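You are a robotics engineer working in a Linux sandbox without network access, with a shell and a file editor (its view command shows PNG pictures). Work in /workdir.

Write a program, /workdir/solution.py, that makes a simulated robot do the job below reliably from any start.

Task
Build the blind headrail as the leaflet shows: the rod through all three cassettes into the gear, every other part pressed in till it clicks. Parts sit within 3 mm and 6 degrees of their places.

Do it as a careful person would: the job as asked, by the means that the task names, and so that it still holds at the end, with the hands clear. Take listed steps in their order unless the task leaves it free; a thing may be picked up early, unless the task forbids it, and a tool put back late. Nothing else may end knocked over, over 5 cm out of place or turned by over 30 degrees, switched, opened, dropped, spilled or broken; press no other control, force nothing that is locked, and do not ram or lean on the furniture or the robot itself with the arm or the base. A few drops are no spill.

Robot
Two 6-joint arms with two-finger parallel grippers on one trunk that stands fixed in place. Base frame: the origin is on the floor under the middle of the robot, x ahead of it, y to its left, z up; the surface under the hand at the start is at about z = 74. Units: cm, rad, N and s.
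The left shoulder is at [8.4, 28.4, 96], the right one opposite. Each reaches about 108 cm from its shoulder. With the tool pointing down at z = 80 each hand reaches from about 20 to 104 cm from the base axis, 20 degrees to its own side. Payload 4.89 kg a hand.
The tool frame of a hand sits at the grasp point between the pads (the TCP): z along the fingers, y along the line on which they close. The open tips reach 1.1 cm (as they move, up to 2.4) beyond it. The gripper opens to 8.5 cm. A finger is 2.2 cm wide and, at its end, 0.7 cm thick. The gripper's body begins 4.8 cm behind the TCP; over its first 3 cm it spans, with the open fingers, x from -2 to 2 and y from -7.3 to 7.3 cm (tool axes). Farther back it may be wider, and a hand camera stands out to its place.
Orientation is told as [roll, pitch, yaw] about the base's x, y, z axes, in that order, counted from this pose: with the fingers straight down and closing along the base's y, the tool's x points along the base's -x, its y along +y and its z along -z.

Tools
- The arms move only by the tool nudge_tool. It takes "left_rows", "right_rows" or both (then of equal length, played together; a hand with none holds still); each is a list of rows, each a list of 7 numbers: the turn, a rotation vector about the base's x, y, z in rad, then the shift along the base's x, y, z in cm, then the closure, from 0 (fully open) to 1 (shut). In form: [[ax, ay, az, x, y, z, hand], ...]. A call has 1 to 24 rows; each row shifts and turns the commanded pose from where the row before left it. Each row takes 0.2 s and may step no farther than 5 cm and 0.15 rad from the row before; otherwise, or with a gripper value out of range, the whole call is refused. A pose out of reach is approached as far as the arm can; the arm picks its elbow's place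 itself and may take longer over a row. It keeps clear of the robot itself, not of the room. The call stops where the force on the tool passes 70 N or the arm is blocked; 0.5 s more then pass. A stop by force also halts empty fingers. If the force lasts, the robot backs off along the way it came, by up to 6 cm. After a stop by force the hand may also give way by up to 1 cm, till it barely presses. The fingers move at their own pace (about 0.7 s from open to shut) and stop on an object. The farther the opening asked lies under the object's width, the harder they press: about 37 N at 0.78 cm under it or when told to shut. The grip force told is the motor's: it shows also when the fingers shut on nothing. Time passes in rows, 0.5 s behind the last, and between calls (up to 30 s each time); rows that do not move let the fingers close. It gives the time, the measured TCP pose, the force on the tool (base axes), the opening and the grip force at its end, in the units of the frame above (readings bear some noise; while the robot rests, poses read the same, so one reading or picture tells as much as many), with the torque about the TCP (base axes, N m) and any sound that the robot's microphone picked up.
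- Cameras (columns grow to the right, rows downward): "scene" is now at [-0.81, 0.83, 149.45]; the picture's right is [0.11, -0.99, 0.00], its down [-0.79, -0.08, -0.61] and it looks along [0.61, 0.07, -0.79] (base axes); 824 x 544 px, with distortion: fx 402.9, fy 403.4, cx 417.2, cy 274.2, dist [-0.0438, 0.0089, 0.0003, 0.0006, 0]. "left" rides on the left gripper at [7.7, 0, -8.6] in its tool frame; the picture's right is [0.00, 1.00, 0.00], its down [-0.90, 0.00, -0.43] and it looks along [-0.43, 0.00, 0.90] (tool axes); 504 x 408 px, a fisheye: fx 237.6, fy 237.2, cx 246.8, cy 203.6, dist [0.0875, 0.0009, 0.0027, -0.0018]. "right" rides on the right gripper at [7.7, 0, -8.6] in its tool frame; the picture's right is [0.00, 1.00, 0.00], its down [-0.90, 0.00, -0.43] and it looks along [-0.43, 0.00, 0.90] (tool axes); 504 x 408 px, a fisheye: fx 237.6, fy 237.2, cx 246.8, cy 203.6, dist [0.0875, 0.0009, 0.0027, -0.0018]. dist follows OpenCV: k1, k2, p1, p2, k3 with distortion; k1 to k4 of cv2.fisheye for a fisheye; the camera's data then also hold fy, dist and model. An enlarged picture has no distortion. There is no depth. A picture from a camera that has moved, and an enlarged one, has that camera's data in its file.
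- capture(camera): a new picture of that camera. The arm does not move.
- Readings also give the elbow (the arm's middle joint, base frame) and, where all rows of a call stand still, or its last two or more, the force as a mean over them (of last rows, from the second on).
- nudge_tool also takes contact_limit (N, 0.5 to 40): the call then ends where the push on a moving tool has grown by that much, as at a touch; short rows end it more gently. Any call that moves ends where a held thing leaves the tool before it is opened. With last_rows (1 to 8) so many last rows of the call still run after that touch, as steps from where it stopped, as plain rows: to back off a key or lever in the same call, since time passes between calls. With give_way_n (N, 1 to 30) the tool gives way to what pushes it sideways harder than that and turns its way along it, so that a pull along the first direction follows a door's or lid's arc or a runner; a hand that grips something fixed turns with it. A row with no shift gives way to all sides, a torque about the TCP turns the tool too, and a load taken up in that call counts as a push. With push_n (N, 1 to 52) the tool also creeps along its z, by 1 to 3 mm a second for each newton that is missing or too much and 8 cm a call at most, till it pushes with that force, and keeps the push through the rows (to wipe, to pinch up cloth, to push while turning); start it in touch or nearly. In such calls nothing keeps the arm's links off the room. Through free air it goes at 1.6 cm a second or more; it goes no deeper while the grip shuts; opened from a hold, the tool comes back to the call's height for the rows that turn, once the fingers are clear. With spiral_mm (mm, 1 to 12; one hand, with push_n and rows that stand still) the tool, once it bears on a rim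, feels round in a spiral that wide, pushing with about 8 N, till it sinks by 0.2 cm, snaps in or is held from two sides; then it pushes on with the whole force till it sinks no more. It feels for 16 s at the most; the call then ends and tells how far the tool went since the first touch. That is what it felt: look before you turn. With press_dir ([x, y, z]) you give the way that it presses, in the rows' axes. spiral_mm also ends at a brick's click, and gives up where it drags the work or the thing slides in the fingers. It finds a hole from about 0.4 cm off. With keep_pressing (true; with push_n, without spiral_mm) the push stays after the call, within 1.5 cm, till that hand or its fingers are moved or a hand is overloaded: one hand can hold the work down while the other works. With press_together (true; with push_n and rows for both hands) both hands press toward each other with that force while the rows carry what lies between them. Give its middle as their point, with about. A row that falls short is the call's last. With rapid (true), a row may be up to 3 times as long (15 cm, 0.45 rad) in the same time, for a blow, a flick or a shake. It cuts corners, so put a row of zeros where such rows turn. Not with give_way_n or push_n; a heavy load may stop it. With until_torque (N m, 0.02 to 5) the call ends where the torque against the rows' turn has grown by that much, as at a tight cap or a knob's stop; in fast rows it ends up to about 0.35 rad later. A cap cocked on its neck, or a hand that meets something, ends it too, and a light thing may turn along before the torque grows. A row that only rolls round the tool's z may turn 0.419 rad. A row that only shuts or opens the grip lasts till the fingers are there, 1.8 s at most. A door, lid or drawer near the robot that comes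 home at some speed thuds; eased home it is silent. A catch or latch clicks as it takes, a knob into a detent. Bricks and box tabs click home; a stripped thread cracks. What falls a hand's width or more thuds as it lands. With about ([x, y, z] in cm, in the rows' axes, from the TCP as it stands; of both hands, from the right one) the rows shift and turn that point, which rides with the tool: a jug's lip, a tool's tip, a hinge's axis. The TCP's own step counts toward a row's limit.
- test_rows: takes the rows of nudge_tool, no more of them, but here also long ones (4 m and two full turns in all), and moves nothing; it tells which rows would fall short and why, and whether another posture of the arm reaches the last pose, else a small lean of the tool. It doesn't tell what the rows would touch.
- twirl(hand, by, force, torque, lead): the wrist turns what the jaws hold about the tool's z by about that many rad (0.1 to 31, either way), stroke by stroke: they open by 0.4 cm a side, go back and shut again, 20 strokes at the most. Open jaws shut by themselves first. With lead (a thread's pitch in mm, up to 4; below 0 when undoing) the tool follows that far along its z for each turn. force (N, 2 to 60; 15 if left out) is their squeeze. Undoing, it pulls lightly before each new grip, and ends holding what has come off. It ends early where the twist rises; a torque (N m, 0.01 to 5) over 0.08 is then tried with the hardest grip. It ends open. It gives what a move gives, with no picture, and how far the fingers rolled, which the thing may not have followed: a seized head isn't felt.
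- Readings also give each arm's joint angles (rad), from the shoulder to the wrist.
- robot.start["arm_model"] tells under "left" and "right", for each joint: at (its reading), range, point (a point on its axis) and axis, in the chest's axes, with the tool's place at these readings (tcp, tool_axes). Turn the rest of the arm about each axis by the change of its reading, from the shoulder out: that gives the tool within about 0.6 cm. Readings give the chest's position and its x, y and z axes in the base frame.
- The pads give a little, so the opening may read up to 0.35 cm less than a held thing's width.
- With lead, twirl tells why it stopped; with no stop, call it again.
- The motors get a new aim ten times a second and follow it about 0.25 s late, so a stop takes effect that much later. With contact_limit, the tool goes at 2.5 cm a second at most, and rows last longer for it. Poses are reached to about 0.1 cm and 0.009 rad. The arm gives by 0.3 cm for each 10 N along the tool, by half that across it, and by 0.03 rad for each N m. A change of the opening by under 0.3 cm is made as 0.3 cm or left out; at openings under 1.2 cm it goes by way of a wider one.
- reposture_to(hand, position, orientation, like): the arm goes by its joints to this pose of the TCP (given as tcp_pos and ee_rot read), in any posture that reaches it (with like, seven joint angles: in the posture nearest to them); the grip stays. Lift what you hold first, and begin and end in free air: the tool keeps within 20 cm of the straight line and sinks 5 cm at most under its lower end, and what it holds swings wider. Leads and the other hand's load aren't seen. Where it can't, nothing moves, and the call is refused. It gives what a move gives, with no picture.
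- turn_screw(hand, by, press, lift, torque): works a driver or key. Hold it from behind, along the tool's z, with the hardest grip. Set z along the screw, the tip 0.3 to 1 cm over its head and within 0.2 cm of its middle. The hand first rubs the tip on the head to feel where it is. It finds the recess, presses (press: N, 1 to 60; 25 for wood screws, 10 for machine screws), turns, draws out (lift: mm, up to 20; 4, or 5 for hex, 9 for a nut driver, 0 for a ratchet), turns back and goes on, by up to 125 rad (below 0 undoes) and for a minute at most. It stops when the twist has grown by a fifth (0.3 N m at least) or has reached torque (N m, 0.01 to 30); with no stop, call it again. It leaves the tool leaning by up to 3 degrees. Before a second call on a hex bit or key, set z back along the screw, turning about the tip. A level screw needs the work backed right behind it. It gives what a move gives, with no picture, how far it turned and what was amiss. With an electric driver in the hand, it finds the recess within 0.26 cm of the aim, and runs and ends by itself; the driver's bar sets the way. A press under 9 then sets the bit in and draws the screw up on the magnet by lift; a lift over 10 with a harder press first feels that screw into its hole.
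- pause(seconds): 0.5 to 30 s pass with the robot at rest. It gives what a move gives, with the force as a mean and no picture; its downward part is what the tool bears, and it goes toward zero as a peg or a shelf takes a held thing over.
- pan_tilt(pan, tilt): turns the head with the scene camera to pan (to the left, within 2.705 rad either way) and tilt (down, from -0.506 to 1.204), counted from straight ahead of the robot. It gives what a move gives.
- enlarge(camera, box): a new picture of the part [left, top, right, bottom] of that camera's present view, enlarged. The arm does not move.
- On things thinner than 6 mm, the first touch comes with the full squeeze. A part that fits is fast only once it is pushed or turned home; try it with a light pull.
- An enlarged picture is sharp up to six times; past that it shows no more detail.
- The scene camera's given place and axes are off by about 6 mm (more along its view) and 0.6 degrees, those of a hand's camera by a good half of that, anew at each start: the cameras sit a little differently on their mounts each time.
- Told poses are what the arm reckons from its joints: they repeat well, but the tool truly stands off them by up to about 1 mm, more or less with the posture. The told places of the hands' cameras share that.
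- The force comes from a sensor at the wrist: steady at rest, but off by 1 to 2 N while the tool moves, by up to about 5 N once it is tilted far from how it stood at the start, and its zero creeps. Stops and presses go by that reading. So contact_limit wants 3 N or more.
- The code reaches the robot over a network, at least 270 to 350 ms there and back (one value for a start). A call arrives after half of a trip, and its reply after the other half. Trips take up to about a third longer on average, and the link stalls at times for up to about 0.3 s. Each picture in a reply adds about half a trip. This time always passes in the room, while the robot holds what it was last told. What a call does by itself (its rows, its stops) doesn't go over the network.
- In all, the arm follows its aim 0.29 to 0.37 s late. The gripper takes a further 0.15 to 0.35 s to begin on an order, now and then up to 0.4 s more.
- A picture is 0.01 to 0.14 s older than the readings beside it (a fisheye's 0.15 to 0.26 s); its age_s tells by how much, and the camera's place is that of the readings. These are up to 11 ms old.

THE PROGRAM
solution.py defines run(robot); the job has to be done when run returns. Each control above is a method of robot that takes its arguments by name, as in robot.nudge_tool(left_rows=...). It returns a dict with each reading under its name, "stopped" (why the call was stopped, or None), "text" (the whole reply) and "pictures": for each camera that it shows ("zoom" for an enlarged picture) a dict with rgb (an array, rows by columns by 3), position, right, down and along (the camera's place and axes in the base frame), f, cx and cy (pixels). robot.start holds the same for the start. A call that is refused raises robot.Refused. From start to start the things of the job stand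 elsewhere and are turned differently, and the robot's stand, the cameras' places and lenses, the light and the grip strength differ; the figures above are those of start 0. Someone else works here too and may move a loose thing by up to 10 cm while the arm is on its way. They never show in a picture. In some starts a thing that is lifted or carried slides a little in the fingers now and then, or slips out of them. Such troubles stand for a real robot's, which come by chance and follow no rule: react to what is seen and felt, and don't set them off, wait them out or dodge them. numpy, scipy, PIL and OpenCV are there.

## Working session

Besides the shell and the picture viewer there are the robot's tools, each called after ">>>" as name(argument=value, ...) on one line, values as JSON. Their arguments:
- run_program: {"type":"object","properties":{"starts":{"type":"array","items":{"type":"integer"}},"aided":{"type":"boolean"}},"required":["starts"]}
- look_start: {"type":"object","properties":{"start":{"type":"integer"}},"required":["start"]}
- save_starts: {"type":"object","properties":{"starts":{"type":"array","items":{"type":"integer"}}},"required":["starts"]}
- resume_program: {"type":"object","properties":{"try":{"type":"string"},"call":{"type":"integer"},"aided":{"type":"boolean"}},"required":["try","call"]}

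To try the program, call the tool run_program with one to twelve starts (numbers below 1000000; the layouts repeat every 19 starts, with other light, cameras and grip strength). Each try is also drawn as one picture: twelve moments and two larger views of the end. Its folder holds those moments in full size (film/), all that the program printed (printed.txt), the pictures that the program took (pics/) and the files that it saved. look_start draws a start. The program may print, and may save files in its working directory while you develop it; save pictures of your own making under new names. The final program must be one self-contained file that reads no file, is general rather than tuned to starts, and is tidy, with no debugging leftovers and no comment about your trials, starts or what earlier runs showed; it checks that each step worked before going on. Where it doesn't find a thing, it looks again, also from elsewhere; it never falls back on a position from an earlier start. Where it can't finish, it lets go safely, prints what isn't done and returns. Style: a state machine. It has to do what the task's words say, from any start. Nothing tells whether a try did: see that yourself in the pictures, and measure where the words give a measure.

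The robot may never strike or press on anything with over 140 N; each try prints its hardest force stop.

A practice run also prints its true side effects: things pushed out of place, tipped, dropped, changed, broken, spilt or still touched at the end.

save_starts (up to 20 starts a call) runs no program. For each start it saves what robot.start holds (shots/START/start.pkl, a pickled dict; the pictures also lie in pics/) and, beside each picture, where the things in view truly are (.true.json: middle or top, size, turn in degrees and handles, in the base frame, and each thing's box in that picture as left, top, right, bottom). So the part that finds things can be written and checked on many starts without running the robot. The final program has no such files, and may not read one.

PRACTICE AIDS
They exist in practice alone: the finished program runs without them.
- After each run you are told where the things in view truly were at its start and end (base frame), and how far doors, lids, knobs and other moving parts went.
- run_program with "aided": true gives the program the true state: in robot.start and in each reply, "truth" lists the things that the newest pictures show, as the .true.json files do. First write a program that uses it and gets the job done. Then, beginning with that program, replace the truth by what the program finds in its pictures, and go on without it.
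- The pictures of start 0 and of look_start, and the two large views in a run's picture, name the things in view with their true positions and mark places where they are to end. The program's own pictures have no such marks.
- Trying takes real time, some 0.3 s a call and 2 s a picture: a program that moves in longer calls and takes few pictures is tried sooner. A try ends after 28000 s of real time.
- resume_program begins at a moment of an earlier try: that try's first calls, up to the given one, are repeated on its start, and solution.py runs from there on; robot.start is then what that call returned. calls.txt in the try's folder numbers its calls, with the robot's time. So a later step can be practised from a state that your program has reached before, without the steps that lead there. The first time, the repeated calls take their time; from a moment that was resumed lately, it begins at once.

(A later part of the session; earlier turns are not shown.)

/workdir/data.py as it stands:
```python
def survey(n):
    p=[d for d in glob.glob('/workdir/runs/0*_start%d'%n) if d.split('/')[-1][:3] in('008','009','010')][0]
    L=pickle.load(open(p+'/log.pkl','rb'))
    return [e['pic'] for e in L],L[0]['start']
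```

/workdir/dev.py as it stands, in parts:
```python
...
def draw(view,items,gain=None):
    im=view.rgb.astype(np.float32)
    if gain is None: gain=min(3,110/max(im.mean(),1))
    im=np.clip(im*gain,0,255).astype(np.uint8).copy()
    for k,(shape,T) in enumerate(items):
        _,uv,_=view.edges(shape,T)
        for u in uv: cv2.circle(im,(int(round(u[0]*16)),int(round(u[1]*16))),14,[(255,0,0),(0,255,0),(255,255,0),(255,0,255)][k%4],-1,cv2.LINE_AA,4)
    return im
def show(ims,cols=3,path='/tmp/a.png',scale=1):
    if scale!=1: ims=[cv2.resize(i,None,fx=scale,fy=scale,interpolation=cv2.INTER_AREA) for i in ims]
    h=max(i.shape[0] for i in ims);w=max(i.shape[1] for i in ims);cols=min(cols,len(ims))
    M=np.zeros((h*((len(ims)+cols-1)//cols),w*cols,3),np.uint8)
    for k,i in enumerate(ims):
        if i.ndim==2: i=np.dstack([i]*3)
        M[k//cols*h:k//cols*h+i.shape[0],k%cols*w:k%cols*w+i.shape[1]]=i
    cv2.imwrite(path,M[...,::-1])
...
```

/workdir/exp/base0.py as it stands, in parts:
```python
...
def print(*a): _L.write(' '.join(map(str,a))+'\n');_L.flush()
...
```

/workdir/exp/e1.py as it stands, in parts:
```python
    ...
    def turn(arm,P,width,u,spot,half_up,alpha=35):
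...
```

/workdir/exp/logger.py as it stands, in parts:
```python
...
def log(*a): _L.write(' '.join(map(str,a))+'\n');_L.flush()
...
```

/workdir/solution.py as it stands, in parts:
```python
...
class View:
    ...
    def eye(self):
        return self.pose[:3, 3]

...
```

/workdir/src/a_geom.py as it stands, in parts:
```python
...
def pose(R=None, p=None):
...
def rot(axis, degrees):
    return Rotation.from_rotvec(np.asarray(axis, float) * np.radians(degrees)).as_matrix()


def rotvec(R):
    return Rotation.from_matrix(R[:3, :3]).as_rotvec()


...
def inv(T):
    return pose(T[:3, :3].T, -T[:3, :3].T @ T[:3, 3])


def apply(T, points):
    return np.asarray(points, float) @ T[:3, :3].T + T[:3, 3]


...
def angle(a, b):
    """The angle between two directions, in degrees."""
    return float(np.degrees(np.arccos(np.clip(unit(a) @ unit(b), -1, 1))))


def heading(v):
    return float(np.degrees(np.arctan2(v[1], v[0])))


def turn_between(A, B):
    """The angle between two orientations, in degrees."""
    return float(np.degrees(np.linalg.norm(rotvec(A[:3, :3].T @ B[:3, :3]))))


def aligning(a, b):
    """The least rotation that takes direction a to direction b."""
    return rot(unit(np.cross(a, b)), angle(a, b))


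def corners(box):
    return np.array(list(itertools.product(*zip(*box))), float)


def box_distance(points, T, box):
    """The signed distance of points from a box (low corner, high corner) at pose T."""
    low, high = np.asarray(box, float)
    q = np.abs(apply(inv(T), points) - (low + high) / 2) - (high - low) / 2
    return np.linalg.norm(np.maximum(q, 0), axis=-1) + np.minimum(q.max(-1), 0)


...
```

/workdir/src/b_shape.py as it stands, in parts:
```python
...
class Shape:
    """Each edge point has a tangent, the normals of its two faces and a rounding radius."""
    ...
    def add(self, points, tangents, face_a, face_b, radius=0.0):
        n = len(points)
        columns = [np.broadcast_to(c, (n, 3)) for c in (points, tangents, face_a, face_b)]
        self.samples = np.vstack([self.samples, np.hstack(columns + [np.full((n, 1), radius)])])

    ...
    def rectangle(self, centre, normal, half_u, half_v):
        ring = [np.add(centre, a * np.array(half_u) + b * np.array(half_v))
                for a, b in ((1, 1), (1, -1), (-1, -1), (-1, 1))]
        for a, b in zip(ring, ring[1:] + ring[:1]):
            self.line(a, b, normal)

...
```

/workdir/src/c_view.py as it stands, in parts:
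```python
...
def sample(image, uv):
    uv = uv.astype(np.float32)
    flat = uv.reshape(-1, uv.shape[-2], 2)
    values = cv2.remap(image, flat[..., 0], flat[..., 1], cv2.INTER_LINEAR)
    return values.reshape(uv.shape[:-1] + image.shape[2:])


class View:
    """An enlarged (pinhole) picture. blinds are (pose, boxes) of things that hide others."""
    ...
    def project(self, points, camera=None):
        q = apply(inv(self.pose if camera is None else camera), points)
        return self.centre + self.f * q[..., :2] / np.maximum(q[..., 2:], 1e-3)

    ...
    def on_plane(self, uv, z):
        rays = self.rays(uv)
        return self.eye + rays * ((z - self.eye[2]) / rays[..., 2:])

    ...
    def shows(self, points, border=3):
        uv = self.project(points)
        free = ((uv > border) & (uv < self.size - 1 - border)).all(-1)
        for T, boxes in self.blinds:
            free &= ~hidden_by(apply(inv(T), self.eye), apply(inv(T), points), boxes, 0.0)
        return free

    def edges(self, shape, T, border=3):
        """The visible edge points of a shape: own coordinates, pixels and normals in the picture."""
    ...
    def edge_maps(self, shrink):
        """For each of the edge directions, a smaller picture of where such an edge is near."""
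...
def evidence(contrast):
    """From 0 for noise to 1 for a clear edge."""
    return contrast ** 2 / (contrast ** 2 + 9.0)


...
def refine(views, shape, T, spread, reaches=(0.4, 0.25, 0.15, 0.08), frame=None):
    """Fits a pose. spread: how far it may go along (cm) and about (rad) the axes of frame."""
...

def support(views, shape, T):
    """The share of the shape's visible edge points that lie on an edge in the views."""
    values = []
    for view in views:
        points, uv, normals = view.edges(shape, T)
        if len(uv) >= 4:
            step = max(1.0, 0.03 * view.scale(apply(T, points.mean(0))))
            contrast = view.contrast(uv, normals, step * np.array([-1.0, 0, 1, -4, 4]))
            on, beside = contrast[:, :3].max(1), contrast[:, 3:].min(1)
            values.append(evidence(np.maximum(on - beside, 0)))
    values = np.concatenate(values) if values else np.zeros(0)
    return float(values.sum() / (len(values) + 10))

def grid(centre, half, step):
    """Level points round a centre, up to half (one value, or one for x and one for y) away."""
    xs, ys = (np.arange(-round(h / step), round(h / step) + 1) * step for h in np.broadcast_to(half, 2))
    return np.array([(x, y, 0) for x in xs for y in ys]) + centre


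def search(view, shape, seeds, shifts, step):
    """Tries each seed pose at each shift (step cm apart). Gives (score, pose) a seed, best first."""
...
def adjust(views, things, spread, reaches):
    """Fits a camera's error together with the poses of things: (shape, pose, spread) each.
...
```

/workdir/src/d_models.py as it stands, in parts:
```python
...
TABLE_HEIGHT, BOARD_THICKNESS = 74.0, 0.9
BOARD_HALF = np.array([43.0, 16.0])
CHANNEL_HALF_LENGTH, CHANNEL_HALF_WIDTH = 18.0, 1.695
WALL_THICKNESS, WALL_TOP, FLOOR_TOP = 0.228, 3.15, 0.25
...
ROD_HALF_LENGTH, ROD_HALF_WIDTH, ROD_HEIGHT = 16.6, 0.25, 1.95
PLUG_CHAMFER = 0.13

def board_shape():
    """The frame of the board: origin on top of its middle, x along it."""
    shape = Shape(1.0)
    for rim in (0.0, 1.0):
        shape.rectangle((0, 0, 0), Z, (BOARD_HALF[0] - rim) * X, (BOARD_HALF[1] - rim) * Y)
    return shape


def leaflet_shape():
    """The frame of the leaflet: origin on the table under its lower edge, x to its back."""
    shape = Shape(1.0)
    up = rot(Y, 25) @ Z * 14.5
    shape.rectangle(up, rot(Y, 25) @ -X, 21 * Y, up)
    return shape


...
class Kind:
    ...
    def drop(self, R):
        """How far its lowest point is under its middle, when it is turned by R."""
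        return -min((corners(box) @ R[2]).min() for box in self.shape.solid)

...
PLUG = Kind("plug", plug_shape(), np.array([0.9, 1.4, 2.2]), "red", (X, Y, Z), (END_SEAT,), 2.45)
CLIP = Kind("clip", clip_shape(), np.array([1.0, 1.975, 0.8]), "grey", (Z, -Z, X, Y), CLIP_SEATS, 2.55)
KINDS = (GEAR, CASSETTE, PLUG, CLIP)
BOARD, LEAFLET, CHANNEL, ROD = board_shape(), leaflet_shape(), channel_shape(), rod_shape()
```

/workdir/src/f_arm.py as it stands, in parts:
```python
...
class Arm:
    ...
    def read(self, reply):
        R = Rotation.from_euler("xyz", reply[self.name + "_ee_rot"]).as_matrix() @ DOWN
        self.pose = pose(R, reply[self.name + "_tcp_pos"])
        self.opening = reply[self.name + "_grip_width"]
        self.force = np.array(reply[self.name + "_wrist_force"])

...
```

View /tmp/a.png

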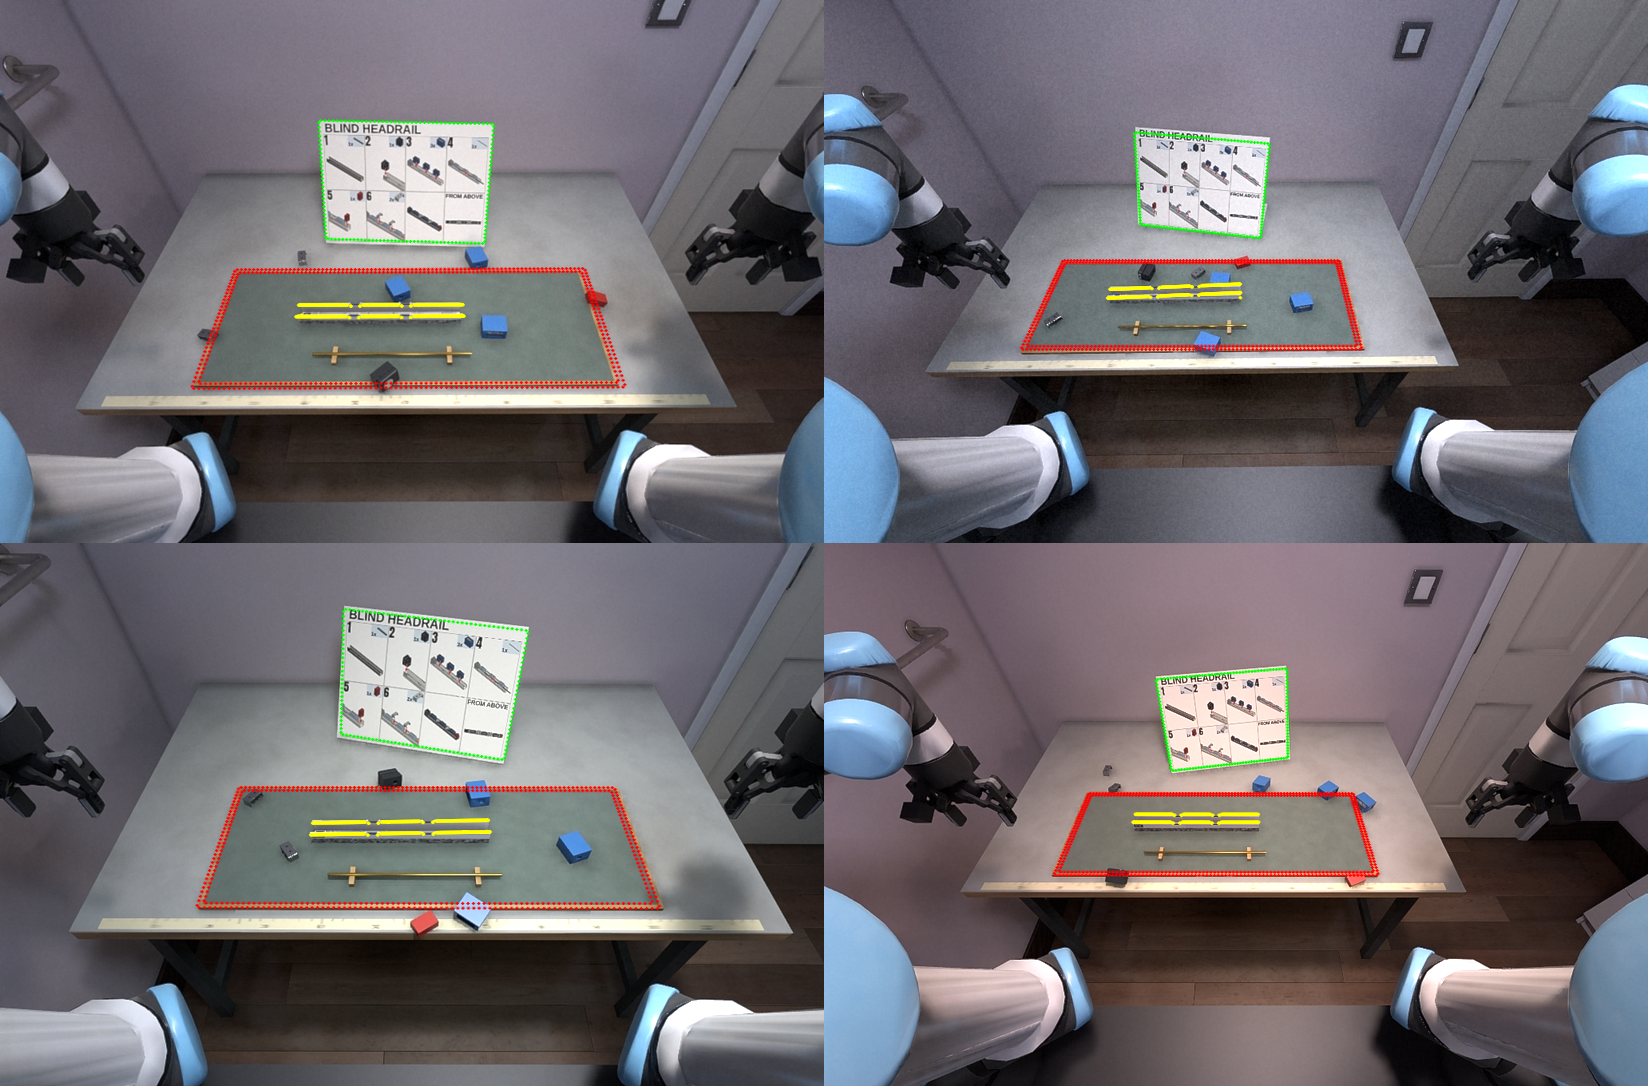

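```bash
cd /workdir && python3 - <<'E'
p='/workdir/src/d_models.py';s=open(p).read()
s=s.replace('''    up = rot(Y, 25) @ Z * 14.5
    shape.rectangle(up, rot(Y, 25) @ -X, 21 * Y, up)''','''    lean = rot(Y, LEAFLET_LEAN)
    up = lean @ Z * LEAFLET_SIZE[1] / 2
    shape.rectangle(up, lean @ -X, LEAFLET_SIZE[0] / 2 * Y, up)''').replace('''PLUG_CHAMFER =''','''LEAFLET_SIZE, LEAFLET_LEAN = (42.0, 29.7), 27.0
PLUG_CHAMFER =''')
open(p,'w').write(s)
E
cat > /tmp/t2.py <<'E'
exec(open('/workdir/dev.py').read());exec(open('/workdir/data.py').read())
ims=[]
for n in range(19):
    pics,tr=survey(n);T={t['name']:t for t in tr}
    v=View(pics[0],np.eye(4))
    B=pose(rot(Z,-90),[*T['headrail work board']['centre'][:2],74.9]);C=B@pose(None,[-6,1,0])
    V=[View(p,np.eye(4)) for p in pics[1:]]
    cor,_=adjust(V,[(BOARD,B,[.05,.05,.01,1e-4,1e-4,1e-4]),(CHANNEL,C,[.05,.05,.01,1e-4,1e-4,1e-4])],[.6,.6,.6,.01,.01,.01],[(.25,3.5),(.15,.6),(.12,0)])
    v=View(pics[0],cor)
    seeds=[pose(rot(Z,a),B[:3,3]+[28,0,-.9]) for a in np.arange(-30,31,2)]
    r2=search(v,LEAFLET,seeds,grid(np.zeros(3),(16,30),.7),.7)
    Lf=refine([v],LEAFLET,r2[0][1],[1,1,.2,.005,.1,.05],(1.,.6,.4))
    lf=[t for c in('scene','left','right') for t in json.load(open(f'shots/{n}/pics/000_{c}.true.json'))['things'] if 'leaflet' in t['name']]
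    print(n,cor[:3,3],np.degrees(rotvec(cor)),'%.2f %.2f %.2f'%(support(V,BOARD,B),support(V,CHANNEL,C),support([v],LEAFLET,Lf)),Lf[:3,3],np.degrees(rotvec(Lf)),(apply(inv(Lf),lf[0]['centre']),lf[0]['yaw']+90) if lf else '')
    if n==2:
        k=12;xs,ys=np.meshgrid(np.arange(-46,46,1/k),np.arange(19,-19,-1/k));P=apply(B,np.dstack([xs,ys,0*xs]));o=np.zeros(xs.shape+(3,),np.uint8)
        for t in V:
            m=t.shows(P);o[m]=sample(t.rgb,t.project(P))[m]
        for y in(16,15,-15,-16): o[int((19-y)*k),::3]=255
        for x in(43,42,-42,-43): o[::3,int((x+46)*k)]=255
        ims=[o]+[draw(V[i],[(BOARD,B),(CHANNEL,C)]) for i in(1,)]
show(ims,1,scale=1.5)
E
python3 /tmp/t2.py
```

```text
0 [ 0.845 -1.11  -1.036] [-0.375 -0.15   0.204] 0.94 0.99 0.93 [80.875  3.029 74.038] [-0.006  2.251 -2.406] 
1 [ 0.165  0.727 -0.941] [-0.271 -0.115  0.106] 0.94 0.99 0.92 [83.829 -0.958 74.027] [-0.05   0.777 -1.102] 
2 [ 0.246 -0.343 -0.872] [-0.31   0.002  0.381] 0.97 0.99 0.93 [89.932  6.326 74.049] [-0.035  1.994 -4.364] 
3 [ 0.465 -1.066  0.393] [-0.894  0.08   0.678] 0.91 0.99 0.92 [90.837 13.968 74.016] [ -0.007   0.76  -10.463] 
4 [-0.31  -0.416  0.709] [-0.171 -0.047 -0.338] 0.94 0.99 0.93 [84.114  1.466 74.142] [ 0.001  0.764 13.9  ] (array([ 9.085,  0.031, 13.279]), 13.0)
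5 [0.314 0.713 0.613] [ 0.581 -0.089  0.283] 0.94 0.99 0.93 [89.948 -7.462 74.018] [ -0.001   0.28  -19.361] 
6 [ 0.12  -0.295  1.508] [ 0.192 -0.713 -0.291] 0.94 0.99 0.93 [ 90.761 -15.231  73.934] [-0.103 -0.05   3.844] 
7 [0.741 0.158 0.253] [-0.481  0.021 -0.086] 0.94 0.99 0.93 [90.574 -0.765 74.097] [  0.193  -1.275 -12.883] (array([ 8.735,  0.024, 13.016]), -13.0)
8 [0.586 0.452 0.362] [-0.87  -0.668  0.337] 0.92 0.99 0.93 [86.047 10.41  74.119] [ 0.039  0.098 -9.097] 
9 [-0.395  0.179 -0.562] [-0.432 -0.07   0.193] 0.94 0.99 0.92 [81.228 -4.816 73.923] [ -0.029   0.302 -12.51 ] (array([ 8.902,  0.046, 13.423]), -13.0)
10 [0.563 0.166 0.19 ] [ 0.214  0.381 -0.066] 0.97 0.99 0.93 [85.823 -1.137 73.888] [-0.124 -0.27  14.026] (array([ 9.02 ,  0.032, 13.373]), 14.0)
11 [ 0.011 -0.646  0.187] [-0.036 -0.142 -0.328] 0.90 0.99 0.92 [75.932 -1.953 73.898] [-0.052  0.147 13.385] (array([ 9.187,  0.01 , 13.426]), 13.0)
12 [-0.351  0.008  0.105] [-0.153  0.364 -0.136] 0.96 0.99 0.93 [95.949  3.389 74.021] [-0.079 -0.21  11.05 ] 
13 [ 1.302 -0.826  0.892] [-0.403 -0.467  0.226] 0.90 0.99 0.93 [74.265  0.406 74.014] [-0.097  1.793 -7.127] (array([ 8.883, -0.   , 13.569]), -7.0)
14 [ 0.254 -0.416  0.443] [-0.183  0.481  0.435] 0.90 0.99 0.93 [86.182 -1.177 73.99 ] [ 0.041  1.792 11.3  ] (array([ 8.971, -0.013, 13.594]), 11.0)
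15 [ 0.092 -0.096  1.026] [-0.496  0.144 -0.044] 0.94 0.99 0.93 [82.335 12.909 74.175] [ 0.057  1.227 -3.042] 
16 [ 0.575 -0.473 -0.729] [-0.005 -0.562 -0.043] 0.88 0.99 0.93 [86.969 -5.161 74.195] [ 0.219  1.929 16.566] 
17 [-0.093 -0.37   0.207] [0.544 0.167 0.538] 0.96 0.96 0.93 [89.9   -3.389 74.035] [ 0.041  1.062 15.822] 
18 [-0.016 -0.081 -0.081] [-0.145 -0.236  0.063] 0.91 0.98 0.93 [90.103 -9.17  74.032] [ 0.022  1.405 10.046] 
```

View /tmp/a.png

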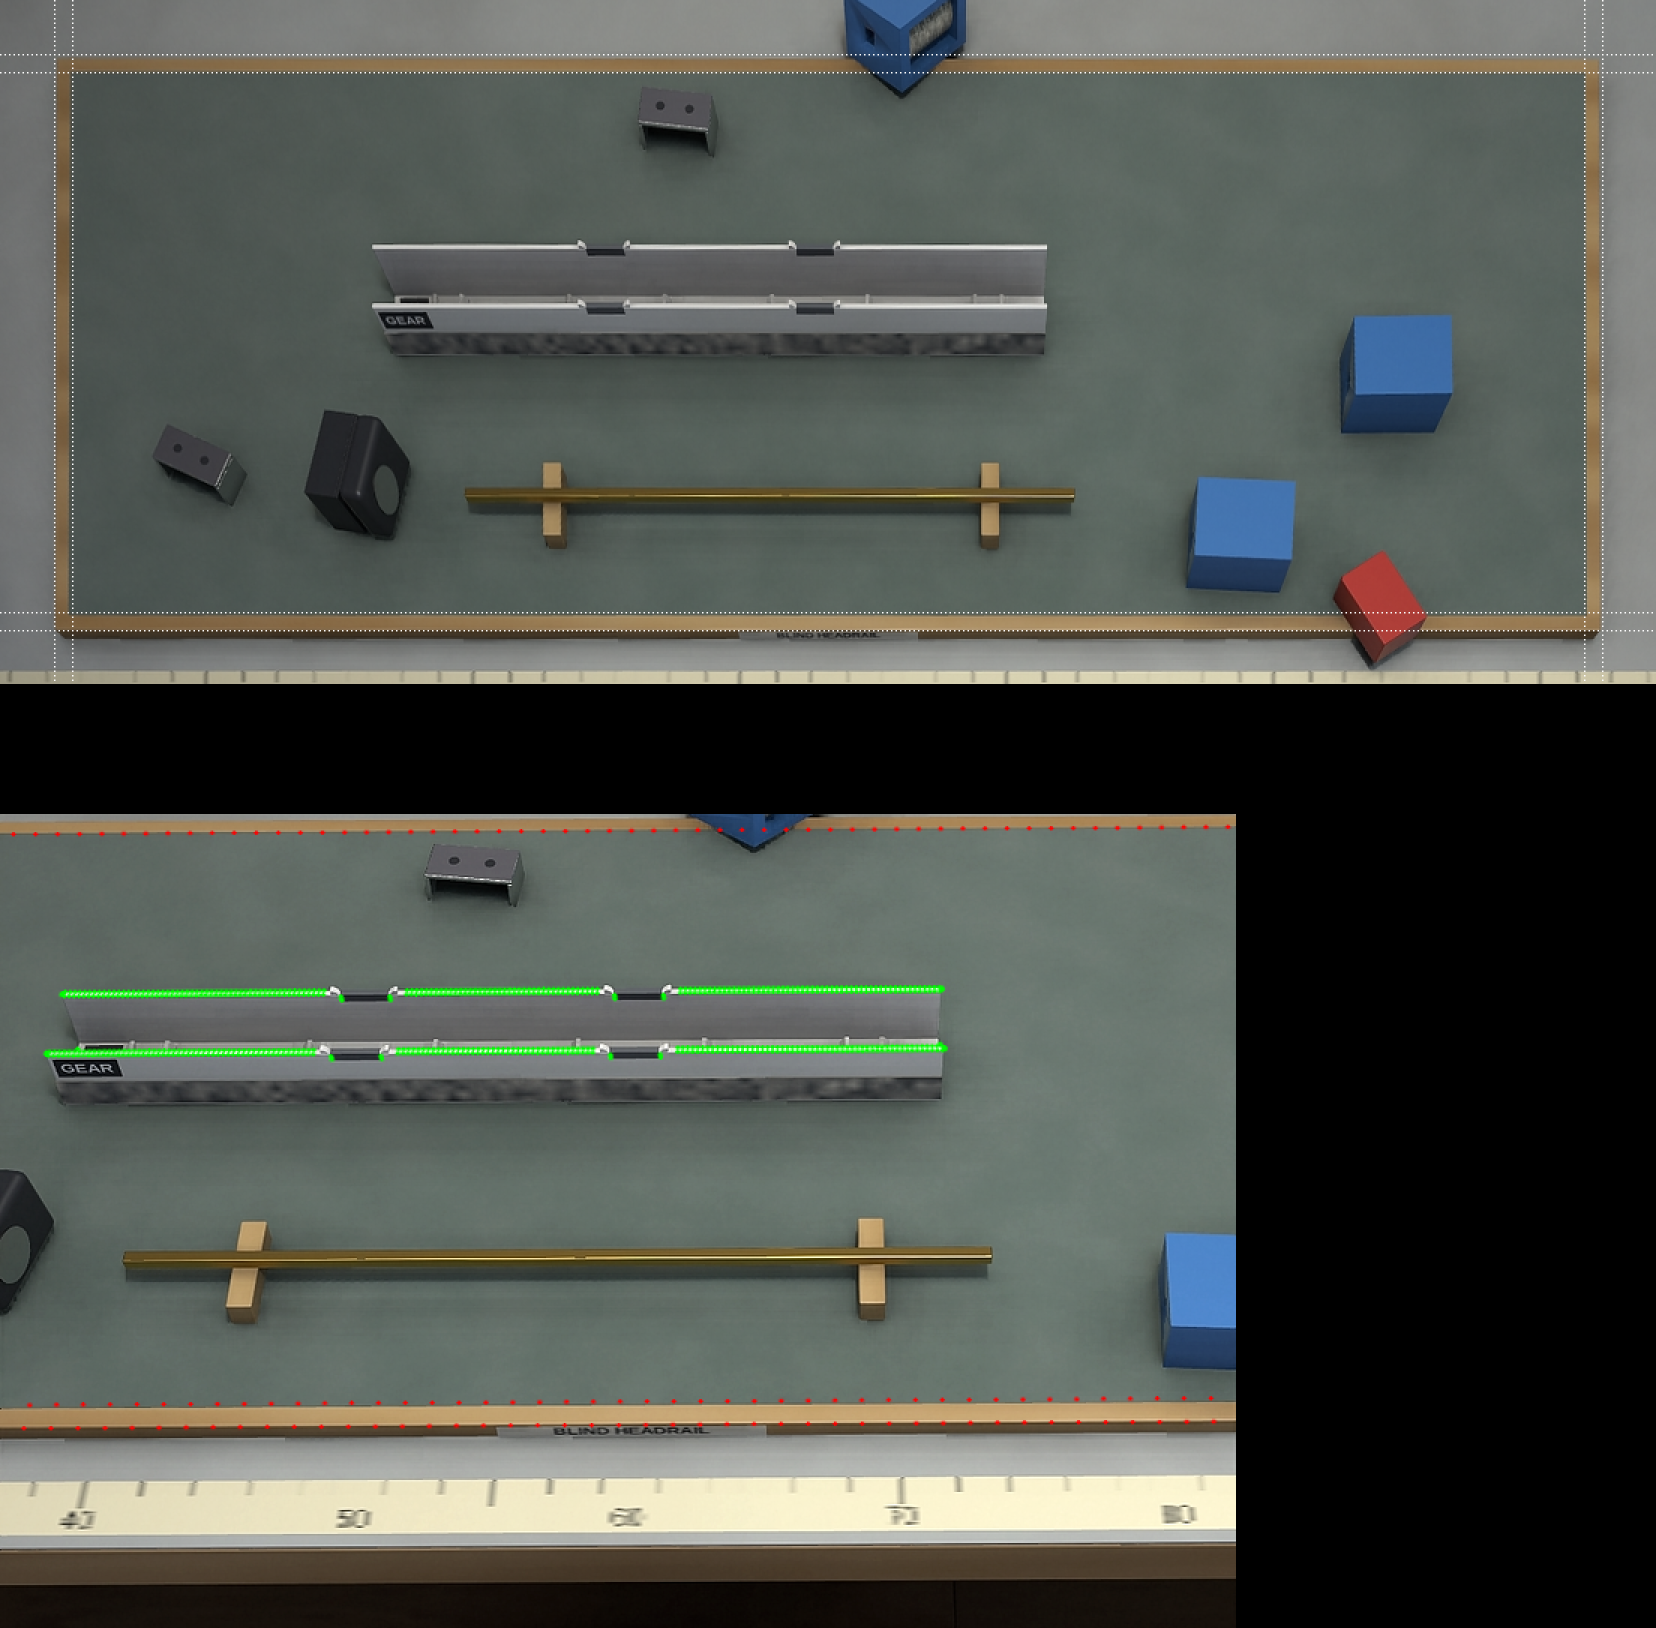

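```bash
cd /workdir && python3 - <<'E'
p='/workdir/src/d_models.py';s=open(p).read()
s=s.replace('for rim in (0.0, 1.0):','for rim in (0.0, 0.8):').replace('shape = Shape(1.0)\n    for rim','shape = Shape(0.6)\n    for rim')
s=s.replace('''CHANNEL_HALF_LENGTH, CH''','''ROD_RESTS = [((x - 0.5, -11.7, 0), (x + 0.5, -7.3, 1.2)) for x in (-15.0, 9.0)]
CHANNEL_HALF_LENGTH, CH''',1)
open(p,'w').write(s)
p='/workdir/src/c_view.py';s=open(p).read()
a=s.index('def support(');b=s.index('def grid(')
s=s[:a]+'''def edge_evidence(views, shape, T):
    """For each visible edge point of the shape, how clearly the views show an edge there."""
    values = [np.zeros(0)]
    for view in views:
        points, uv, normals = view.edges(shape, T)
        if len(uv) >= 4:
            step = max(1.0, 0.03 * view.scale(apply(T, points.mean(0))))
            contrast = view.contrast(uv, normals, step * np.array([-1.0, 0, 1, -4, 4]))
            on, beside = contrast[:, :3].max(1), contrast[:, 3:].min(1)
            values.append(evidence(np.maximum(on - beside, 0)))
    return np.concatenate(values)


def support(views, shape, T):
    """The share of the shape's visible edge points that lie on an edge in the views."""
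    values = edge_evidence(views, shape, T)
    return float(values.sum() / (len(values) + 10))


def merit(views, shape, T):
    """How much of the views a pose explains, less what it claims in vain."""
    return float((edge_evidence(views, shape, T) - 0.4).sum())


'''+s[b:]
open(p,'w').write(s)
E
cat > src/g_find.py <<'E'
# ----------------------------------------------------------------------------------------------
# Finding things in pictures.
# ----------------------------------------------------------------------------------------------

LEVEL = np.array([1.0, 1.0, 0.03, 0.002, 0.002, 0.1])
LOOSE = np.array([1.0, 1.0, 0.6, 0.15, 0.15, 0.2])


@dataclass(eq=False)
class Part:
    """A loose part. score: how well it was seen."""
    kind: Kind
    pose: np.ndarray
    score: float

    @property
    def place(self):
        return self.pose[:3, 3]


def outline(view, T, box, grow=0):
    """A mask of where a box shows in the view."""
    mask = np.zeros(view.rgb.shape[:2], np.uint8)
    hull = cv2.convexHull(np.clip(view.project(apply(T, corners(box))), -1e4, 1e4).astype(np.int32))
    cv2.fillConvexPoly(mask, hull, 1)
    if grow:
        cv2.polylines(mask, [hull], True, 1, int(2 * grow))
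    return mask > 0


def has_colour(view, kind, T):
    """Whether the view shows the kind's colour where a part at this pose would be."""
    inside = outline(view, T, (-0.8 * kind.half, 0.8 * kind.half))
    if inside.sum() < 20:
        return False
    blue, red = ((view.colours[c][inside] > 0.3).mean() for c in ("blue", "red"))
    if kind.colour in ("blue", "red"):
        return {"blue": blue, "red": red}[kind.colour] > 0.4
    if kind.colour == "dark":
        around = outline(view, T, kind.box, 1.5 * view.scale(T[:3, 3])) & ~outline(view, T, kind.box)
        brightness = view.smooth.mean(2)
        if np.percentile(brightness[inside], 25) > 0.8 * np.percentile(brightness[around], 60):
            return False
    return max(blue, red) < 0.3


def rim_gap(board, place):
    """How far a place is outside the board (inside: below 0), and the way outward."""
    local = apply(inv(board), place)[:2]
    axis = (np.abs(local) - BOARD_HALF).argmax()
    return abs(local[axis]) - BOARD_HALF[axis], board[:3, axis] * np.sign(local[axis])


def ground(board, place):
    return board[2, 3] - BOARD_THICKNESS * (rim_gap(board, place)[0] > 0)


def resting_poses(kind, ups, place, board, yaw_step):
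    """The ways in which a part may lie at a place: flat, or leaning over the board's rim."""
    gap, outward = rim_gap(board, place)
    slopes, level = [np.eye(3)], ground(board, place)
    if abs(gap) < 3.5:
        slopes.append(rot(np.cross(Z, outward), 14))
        level = board[2, 3] - BOARD_THICKNESS / 2
    poses = []
    for up in ups:
        R = aligning(up, Z) if up @ Z > -0.9 else rot(X, 180)
        full = 180 if kind is PLUG or (kind.two_way and abs(up @ Z) > 0.9) else 360
        poses += [pose(slope @ rot(Z, yaw) @ R, [*place[:2], level + kind.drop(R)])
                  for slope in slopes for yaw in np.arange(0, full, yaw_step)]
    return poses


def distinct(found, count, degrees):
    """The first poses of a sorted list that differ in their turn."""
    kept = []
    for _, T in found:
        if len(kept) < count and all(turn_between(T, other) > degrees for other in kept):
            kept.append(T)
    return kept


def find_roughly(view, kind, ups, place, board):
    """The part that best fits the view near a place, or None."""
    seeds = resting_poses(kind, ups, place, board, 12)
    found = search(view, kind.shape, seeds, grid(np.zeros(3), 2.25, 0.25), 0.25)
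    spread = LOOSE if abs(rim_gap(board, place)[0]) < 3.5 else LEVEL
    poses = [refine([view], kind.shape, T, spread, (0.35, 0.25, 0.15))
             for T in distinct([f for f in found[:24] if f[0] > 0.42], 4, 13)]
    poses = [T for T in poses if has_colour(view, kind, T)]
    if not poses:
        return None
    T = max(poses, key=lambda T: merit([view], kind.shape, T))
    return Part(kind, T, support([view], kind.shape, T))


def peaks(image, size, floor):
    """The pixels at which a picture, blurred over about size pixels, has a peak above floor."""
    image = cv2.GaussianBlur(image.astype(np.float32), (0, 0), size)
    window = np.ones((int(2.5 * size) | 1,) * 2, np.uint8)
    rows, columns = np.nonzero((image == cv2.dilate(image, window)) & (image > floor))
    return np.column_stack([columns, rows])


def hints(view, height, masked):
    """Where a view suggests a part: (colours, place) each. masked: (pose, box) of known things."""
    scale = view.scale(view.on_plane(view.centre, height))
    free = np.ones(view.rgb.shape[:2], bool)
    for T, box in masked:
        free &= ~outline(view, T, box, 0.25 * scale)
    found = []
    for colour in ("blue", "red"):
        mask = view.colours[colour] > 0.3
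        found += [((colour,), uv) for uv in peaks(mask & free, scale, 0.35)]
        free &= cv2.dilate(cv2.erode(mask.astype(np.uint8), np.ones((5, 5))), np.ones((13, 13))) == 0
    maps = np.maximum(view.edge_maps(2) - 0.35, 0)[:, :-1, :-1]
    maps = [cv2.GaussianBlur(m * cv2.resize(free.astype(np.float32), m.shape[::-1]), (0, 0), 0.6 * scale)
            for m in maps]
    crossing = np.sort(maps, axis=0)[:-3].sum(0)
    found += [(("dark", "grey"), 2 * uv) for uv in peaks(crossing, 0.3 * scale, 0.02)]
    return [(colours, view.on_plane(uv, height)) for colours, uv in found]


def find_parts(views, board, masked, kinds, any_side):
    """All loose parts of these kinds that the views show, the clearest first."""
    def inside(view, place):
        uv = view.project(place)
        return np.minimum(uv, view.size - uv).min() / view.scale(place)

    found, tried = [], []
    for view in views:
        for colours, place in hints(view, board[2, 3] + 1, masked):
            if any(c == colours and np.linalg.norm(place - p) < 1.2 for c, p in tried):
                continue
            tried.append((colours, place))
            best = max(views, key=lambda v: inside(v, place))
            for kind in kinds:
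                if kind.colour in colours and on_table(board, place):
                    ups = kind.ups if any_side or kind is not CLIP else kind.ups[:1]
                    part = find_roughly(best, kind, ups, place, board)
                    if part and part.score > 0.45:
                        found.append((merit([best], kind.shape, part.pose) * kind.shape.spacing
                                      * part.score, part))
    parts = []
    for _, part in sorted(found, key=lambda item: -item[0]):
        if not any(overlap(part, other) for other in parts):
            parts.append(part)
    return parts


def on_table(board, place):
    x, y, _ = apply(inv(board), place)
    return abs(x) < 63 and -21 < y < 50


def overlap(a, b):
    return min(box_distance(p.place, q.pose, q.kind.box) - 0.8 * p.kind.half.min()
               for p, q in ((a, b), (b, a))) < 0


def find_rod(views, board):
    """The pose of the rod, from the brass that the views show; None if there is too little."""
    height = board[2, 3] + 1.4
    points = []
    for view in views:
        rows, columns = np.nonzero(view.colours["brass"][::2, ::2] > 0.3)
        points.append(view.on_plane(2.0 * np.column_stack([columns, rows]), height)[:, :2])
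    points = np.unique(np.round(np.vstack(points) / 0.25), axis=0) * 0.25
    if len(points) < 40:
        return None
    best = None
    for yaw in np.arange(-90, 90, 1.0):
        along, across = (points @ rot(Z, yaw)[:2, :2]).T
        counts, bounds = np.histogram(across, np.arange(across.min(), across.max() + 1, 0.3))
        counts = np.convolve(counts, [1, 1, 1], "same")
        if best is None or counts.max() > best[0]:
            middle = bounds[counts.argmax()] + 0.15
            best = counts.max(), yaw, middle, np.sort(along[np.abs(across - middle) < 0.6])
    _, yaw, middle, along = best
    covered = np.searchsorted(along, along + 2 * ROD_HALF_LENGTH + 0.5) - np.arange(len(along))
    along = along[covered.argmax():][:covered.max()]
    if along[-1] - along[0] < 20:
        return None
    T = pose(rot(Z, yaw), rot(Z, yaw) @ [(along[0] + along[-1]) / 2, middle, height])
    return refine(views, ROD, T, [1, 0.3, 0.03, 0.002, 0.002, 0.02], (0.5, 0.3, 0.2), T)


E
cat > /tmp/t3.py <<'E'
exec(open('/workdir/dev.py').read());exec(open('/workdir/data.py').read())
import time,sys
ims=[];out={}
for n in eval(sys.argv[1]):
    pics,tr=survey(n);T={t['name']:t for t in tr}
    B=pose(rot(Z,-90),[*T['headrail work board']['centre'][:2],74.9]);C=B@pose(None,[-6,1,0])
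    V=[View(p,np.eye(4)) for p in pics[1:]]
    cor,_=adjust(V,[(BOARD,B,[.05,.05,.01,1e-4,1e-4,1e-4]),(CHANNEL,C,[.05,.05,.01,1e-4,1e-4,1e-4])],[.6,.6,.6,.01,.01,.01],[(.25,3.5),(.15,.6),(.12,0)])
    v=View(pics[0],cor)
    seeds=[pose(rot(Z,a),B[:3,3]+[28,0,-.9]) for a in np.arange(-30,31,2)]
    Lf=refine([v],LEAFLET,search(v,LEAFLET,seeds,grid(np.zeros(3),(16,30),.7),.7)[0][1],[1,1,.2,.005,.1,.05],(1.,.6,.4))
    t0=time.time()
    R=find_rod(V,B)
    masked=[(C,((-18,-1.8,0),(18,1.7,3.4))),(Lf@pose(rot(Y,27)),((-.3,-21,0),(.3,21,29.7))),(R,((-16.6,-.25,-.25),(16.6,.25,.25)))]+[(B,b) for b in ROD_RESTS]
    for x in V: x.blinds=[(T_,[b]) for T_,b in masked[:2]]
    P=find_parts(V,B,masked,KINDS,False)
    print(n,'rod',R[:3,3]-T['drive rod']['centre'],round(heading(R[:3,0]),2),'%.1fs'%(time.time()-t0),end=' ')
    used=set()
    for t in tr:
        k=[k for k in KINDS if k.name in t['name']]
        if not k: continue
        c=[p for p in P if p.kind is k[0] and np.linalg.norm(p.place-t['centre'])<2]
        if not c: print('MISS',t['name'],end=' ');continue
        p=c[0];used.add(p);print('%s %.2f d%.1f t%d|'%(k[0].name[:2],p.score,np.linalg.norm(p.place-t['centre']),angle(p.pose[:3,2],Z)-t['tilt']),end='')
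    print(' FALSE',[(p.kind.name,round(p.score,2),p.place.round()) for p in P if p not in used])
    out[n]=dict(B=B,C=C,Lf=Lf,R=R,cor=cor,parts=[(p.kind.name,p.pose) for p in P if p in used])
    ims.append(draw(v,[(p.kind.shape,p.pose) for p in P]))
pickle.dump(out,open('/tmp/layouts%s.pkl'%sys.argv[2],'wb'))
E
export OMP_NUM_THREADS=1; (python3 /tmp/t3.py "range(10)" a > /tmp/o1 2>&1 & python3 /tmp/t3.py "range(10,19)" b > /tmp/o2 2>&1; wait); cat /tmp/o1 /tmp/o2
```

```text
0 rod [0.212 0.046 0.01 ] -90.0 9.7s ge 0.91 d0.3 t0|ca 0.87 d0.0 t0|ca 0.91 d0.2 t0|ca 0.88 d0.3 t0|pl 0.91 d0.6 t0|cl 0.92 d0.2 t3|cl 0.90 d0.7 t1| FALSE [('clip', 0.67, array([46., 20., 76.])), ('clip', 0.67, array([ 36., -46.,  75.])), ('clip', 0.69, array([ 38., -12.,  75.])), ('clip', 0.66, array([ 36., -50.,  75.])), ('clip', 0.66, array([ 36., -40.,  75.])), ('clip', 0.65, array([38., 22., 75.])), ('clip', 0.64, array([ 38., -25.,  75.])), ('clip', 0.64, array([36., 50., 75.])), ('clip', 0.63, array([ 36., -55.,  75.])), ('clip', 0.63, array([ 38., -38.,  75.])), ('clip', 0.62, array([36., 59., 75.])), ('clip', 0.61, array([36., 43., 75.])), ('clip', 0.61, array([38., 37., 75.])), ('clip', 0.64, array([38., 42., 75.])), ('clip', 0.62, array([38.,  3., 75.])), ('clip', 0.57, array([36., 13., 75.])), ('clip', 0.55, array([ 36., -16.,  75.])), ('clip', 0.51, array([38., 33., 75.]))]
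Traceback (most recent call last):
  File "/tmp/t3.py", line 16, in <module>
    P=find_parts(V,B,masked,KINDS,False)
  File "src", line 1004, in find_parts
  File "src", line 982, in hints
  File "src", line 896, in outline
  File "src", line 44, in apply
TypeError: 'NoneType' object is not subscriptable
10 rod [-0.002  2.176  0.003] -89.99 10.3s ge 0.92 d0.1 t0|ca 0.90 d0.0 t0|ca 0.90 d0.0 t0|ca 0.87 d0.0 t0|pl 0.92 d0.1 t0|cl 0.93 d0.1 t0|cl 0.70 d0.4 t-12| FALSE [('clip', 0.77, array([43., -0., 75.])), ('clip', 0.71, array([39., 36., 75.])), ('clip', 0.71, array([ 41., -60.,  75.])), ('clip', 0.71, array([ 41., -44.,  75.])), ('clip', 0.7, array([43., 37., 75.])), ('clip', 0.7, array([51., 15., 76.])), ('clip', 0.7, array([ 43., -43.,  75.])), ('clip', 0.69, array([38., 44., 75.])), ('clip', 0.68, array([ 38., -34.,  75.])), ('clip', 0.67, array([ 41., -51.,  75.])), ('clip', 0.67, array([ 52., -15.,  76.])), ('clip', 0.67, array([ 41., -55.,  75.])), ('clip', 0.67, array([43., 34., 75.])), ('clip', 0.66, array([ 40., -15.,  75.])), ('clip', 0.66, array([ 43., -30.,  75.])), ('clip', 0.68, array([79., 17., 75.])), ('clip', 0.65, array([41., 54., 75.])), ('gear', 0.55, array([81., 20., 76.])), ('clip', 0.58, array([ 41., -21.,  75.])), ('clip', 0.57, array([38.,  8., 75.])), ('clip', 0.56, array([41., -4., 75.])), ('clip', 0.64, array([60., 19., 76.])), ('clip', 0.66, array([ 61., -13.,  76.]))]
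11 rod [-0.016  0.004  0.005] -90.05 10.1s ge 0.82 d0.2 t1|ca 0.89 d0.0 t0|ca 0.89 d0.1 t0|ca 0.89 d0.1 t0|pl 0.76 d0.1 t-11|cl 0.88 d0.1 t0|cl 0.92 d0.1 t1| FALSE [('gear', 0.65, array([70., 70., 76.])), ('clip', 0.66, array([33., 15., 75.])), ('clip', 0.65, array([31., 39., 75.])), ('clip', 0.64, array([ 31., -45.,  75.])), ('clip', 0.63, array([ 31., -50.,  75.])), ('clip', 0.62, array([ 31., -34.,  75.])), ('clip', 0.62, array([ 31., -41.,  75.])), ('clip', 0.64, array([ 31., -20.,  75.])), ('clip', 0.59, array([31., 64., 75.])), ('clip', 0.59, array([ 33., -33.,  75.])), ('clip', 0.64, array([31., -5., 75.])), ('clip', 0.61, array([33.,  6., 75.])), ('clip', 0.59, array([31., 29., 75.])), ('clip', 0.58, array([ 31., -24.,  75.])), ('clip', 0.56, array([31., 15., 75.])), ('clip', 0.58, array([33., 47., 75.])), ('clip', 0.54, array([ 31., -11.,  75.]))]
12 rod [-0.013  2.163  0.002] -90.0 11.5s MISS winder gear ca 0.86 d0.1 t-7|ca 0.89 d0.0 t0|ca 0.92 d0.1 t4|pl 0.89 d0.4 t2|cl 0.94 d0.0 t1|cl 0.93 d0.0 t0| FALSE [('gear', 0.73, array([46., 31., 76.])), ('clip', 0.78, array([71., 69., 75.])), ('gear', 0.76, array([66., 29., 77.])), ('gear', 0.68, array([ 73., -36.,  76.])), ('clip', 0.72, array([43., 47., 75.])), ('clip', 0.71, array([ 45., -45.,  75.])), ('clip', 0.74, array([48., 12., 75.])), ('clip', 0.71, array([ 45., -50.,  75.])), ('clip', 0.7, array([ 43., -42.,  75.])), ('clip', 0.72, array([48., -5., 75.])), ('gear', 0.61, array([55., -4., 77.])), ('clip', 0.68, array([43., 53., 75.])), ('clip', 0.67, array([ 45., -34.,  75.])), ('clip', 0.67, array([ 45., -25.,  75.])), ('clip', 0.66, array([48., 47., 75.])), ('clip', 0.66, array([48., 27., 75.])), ('clip', 0.65, array([45., 64., 75.])), ('clip', 0.63, array([ 45., -20.,  75.])), ('clip', 0.65, array([55.,  0.,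 76.])), ('clip', 0.64, array([91., 22., 75.])), ('clip', 0.6, array([45., 18., 75.])), ('clip', 0.59, array([48., 37., 75.])), ('clip', 0.6, array([47., -1., 75.])), ('clip', 0.57, array([45.,  8., 75.])), ('clip', 0.55, array([47., 42., 75.])), ('clip', 0.54, array([ 45., -14.,  75.])), ('clip', 0.53, array([ 81., -33.,  75.])), ('clip', 0.53, array([80., -5., 75.]))]
13 rod [-0.02   0.018 -0.001] -90.01 11.3s ge 0.80 d0.1 t0|ca 0.87 d0.0 t0|ca 0.87 d0.1 t0|ca 0.85 d0.1 t0|pl 0.94 d0.0 t0|cl 0.88 d0.0 t0|cl 0.91 d0.1 t-2| FALSE [('gear', 0.73, array([ 26., -39.,  76.])), ('gear', 0.69, array([25., 35., 76.])), ('gear', 0.64, array([ 24., -34.,  76.])), ('gear', 0.59, array([25., 42., 76.])), ('gear', 0.59, array([ 25., -55.,  76.])), ('clip', 0.68, array([28., -2., 75.])), ('clip', 0.63, array([26., 19., 75.])), ('clip', 0.63, array([ 26., -15.,  75.])), ('clip', 0.63, array([37., 15., 76.])), ('clip', 0.63, array([26., 28., 75.])), ('clip', 0.63, array([ 28., -44.,  75.])), ('clip', 0.62, array([ 26., -60.,  75.])), ('clip', 0.6, array([ 25., -51.,  75.])), ('clip', 0.61, array([ 28., -35.,  75.])), ('clip', 0.56, array([26., 54., 75.])), ('clip', 0.61, array([28.,  4., 75.])), ('clip', 0.57, array([26.,  8., 75.])), ('clip', 0.59, array([ 26., -29.,  76.])), ('clip', 0.47, array([25., 49., 75.]))]
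14 rod [0.004 1.314 0.   ] -90.0 10.0s ge 0.92 d0.0 t0|ca 0.90 d0.0 t0|ca 0.86 d0.0 t0|ca 0.91 d0.0 t0|pl 0.92 d0.1 t1|cl 0.87 d0.1 t0|cl 0.92 d0.6 t3| FALSE [('clip', 0.74, array([43., -0., 75.])), ('clip', 0.66, array([43., 32., 75.])), ('clip', 0.66, array([ 41., -60.,  75.])), ('clip', 0.65, array([ 42., -43.,  75.])), ('clip', 0.65, array([ 41., -44.,  75.])), ('clip', 0.64, array([ 39., -49.,  75.])), ('clip', 0.64, array([43., 37., 75.])), ('clip', 0.64, array([ 42., -30.,  75.])), ('clip', 0.63, array([ 41., -55.,  75.])), ('clip', 0.63, array([38., 44., 75.])), ('clip', 0.62, array([ 40., -15.,  75.])), ('clip', 0.62, array([ 74., -44.,  75.])), ('clip', 0.62, array([41., 54., 75.])), ('clip', 0.61, array([41., 19., 75.])), ('clip', 0.6, array([ 50., -14.,  76.])), ('clip', 0.59, array([41., 38., 75.])), ('clip', 0.58, array([38.,  8., 75.])), ('gear', 0.52, array([ 58., -14.,  77.])), ('clip', 0.52, array([ 41., -20.,  75.])), ('gear', 0.47, array([39., -2., 76.])), ('clip', 0.45, array([43., 28., 75.]))]
Traceback (most recent call last):
  File "/tmp/t3.py", line 16, in <module>
    P=find_parts(V,B,masked,KINDS,False)
  File "src", line 1004, in find_parts
  File "src", line 982, in hints
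  File "src", line 896, in outline
  File "src", line 44, in apply
TypeError: 'NoneType' object is not subscriptable
```

```bash
cd /workdir && python3 - <<'E'
exec(open('dev.py').read());exec(open('data.py').read())
ims=[]
for n in (1,10,12,15,0,7):
    pics,tr=survey(n);v=View(pics[2],np.eye(4))
    logs=np.log(v.smooth+8);logs-=np.median((logs-logs.mean(2,keepdims=True))[::4,::4],axis=(0,1));r,g,b=np.moveaxis(logs,2,0)
    print(n,v.noise)
    ims+=[v.rgb[200:480],np.clip((g-b)*200,0,255).astype(np.uint8)[200:480],np.clip((g-b-(r-g))*300,0,255).astype(np.uint8)[200:480]]
show(ims,3,scale=.75)
E
```

```text
1 0.4432226849555969
10 0.22166989574432372
12 0.21319921145439147
15 0.2368817759513855
0 0.33195869455337523
7 0.24293212423324584
```

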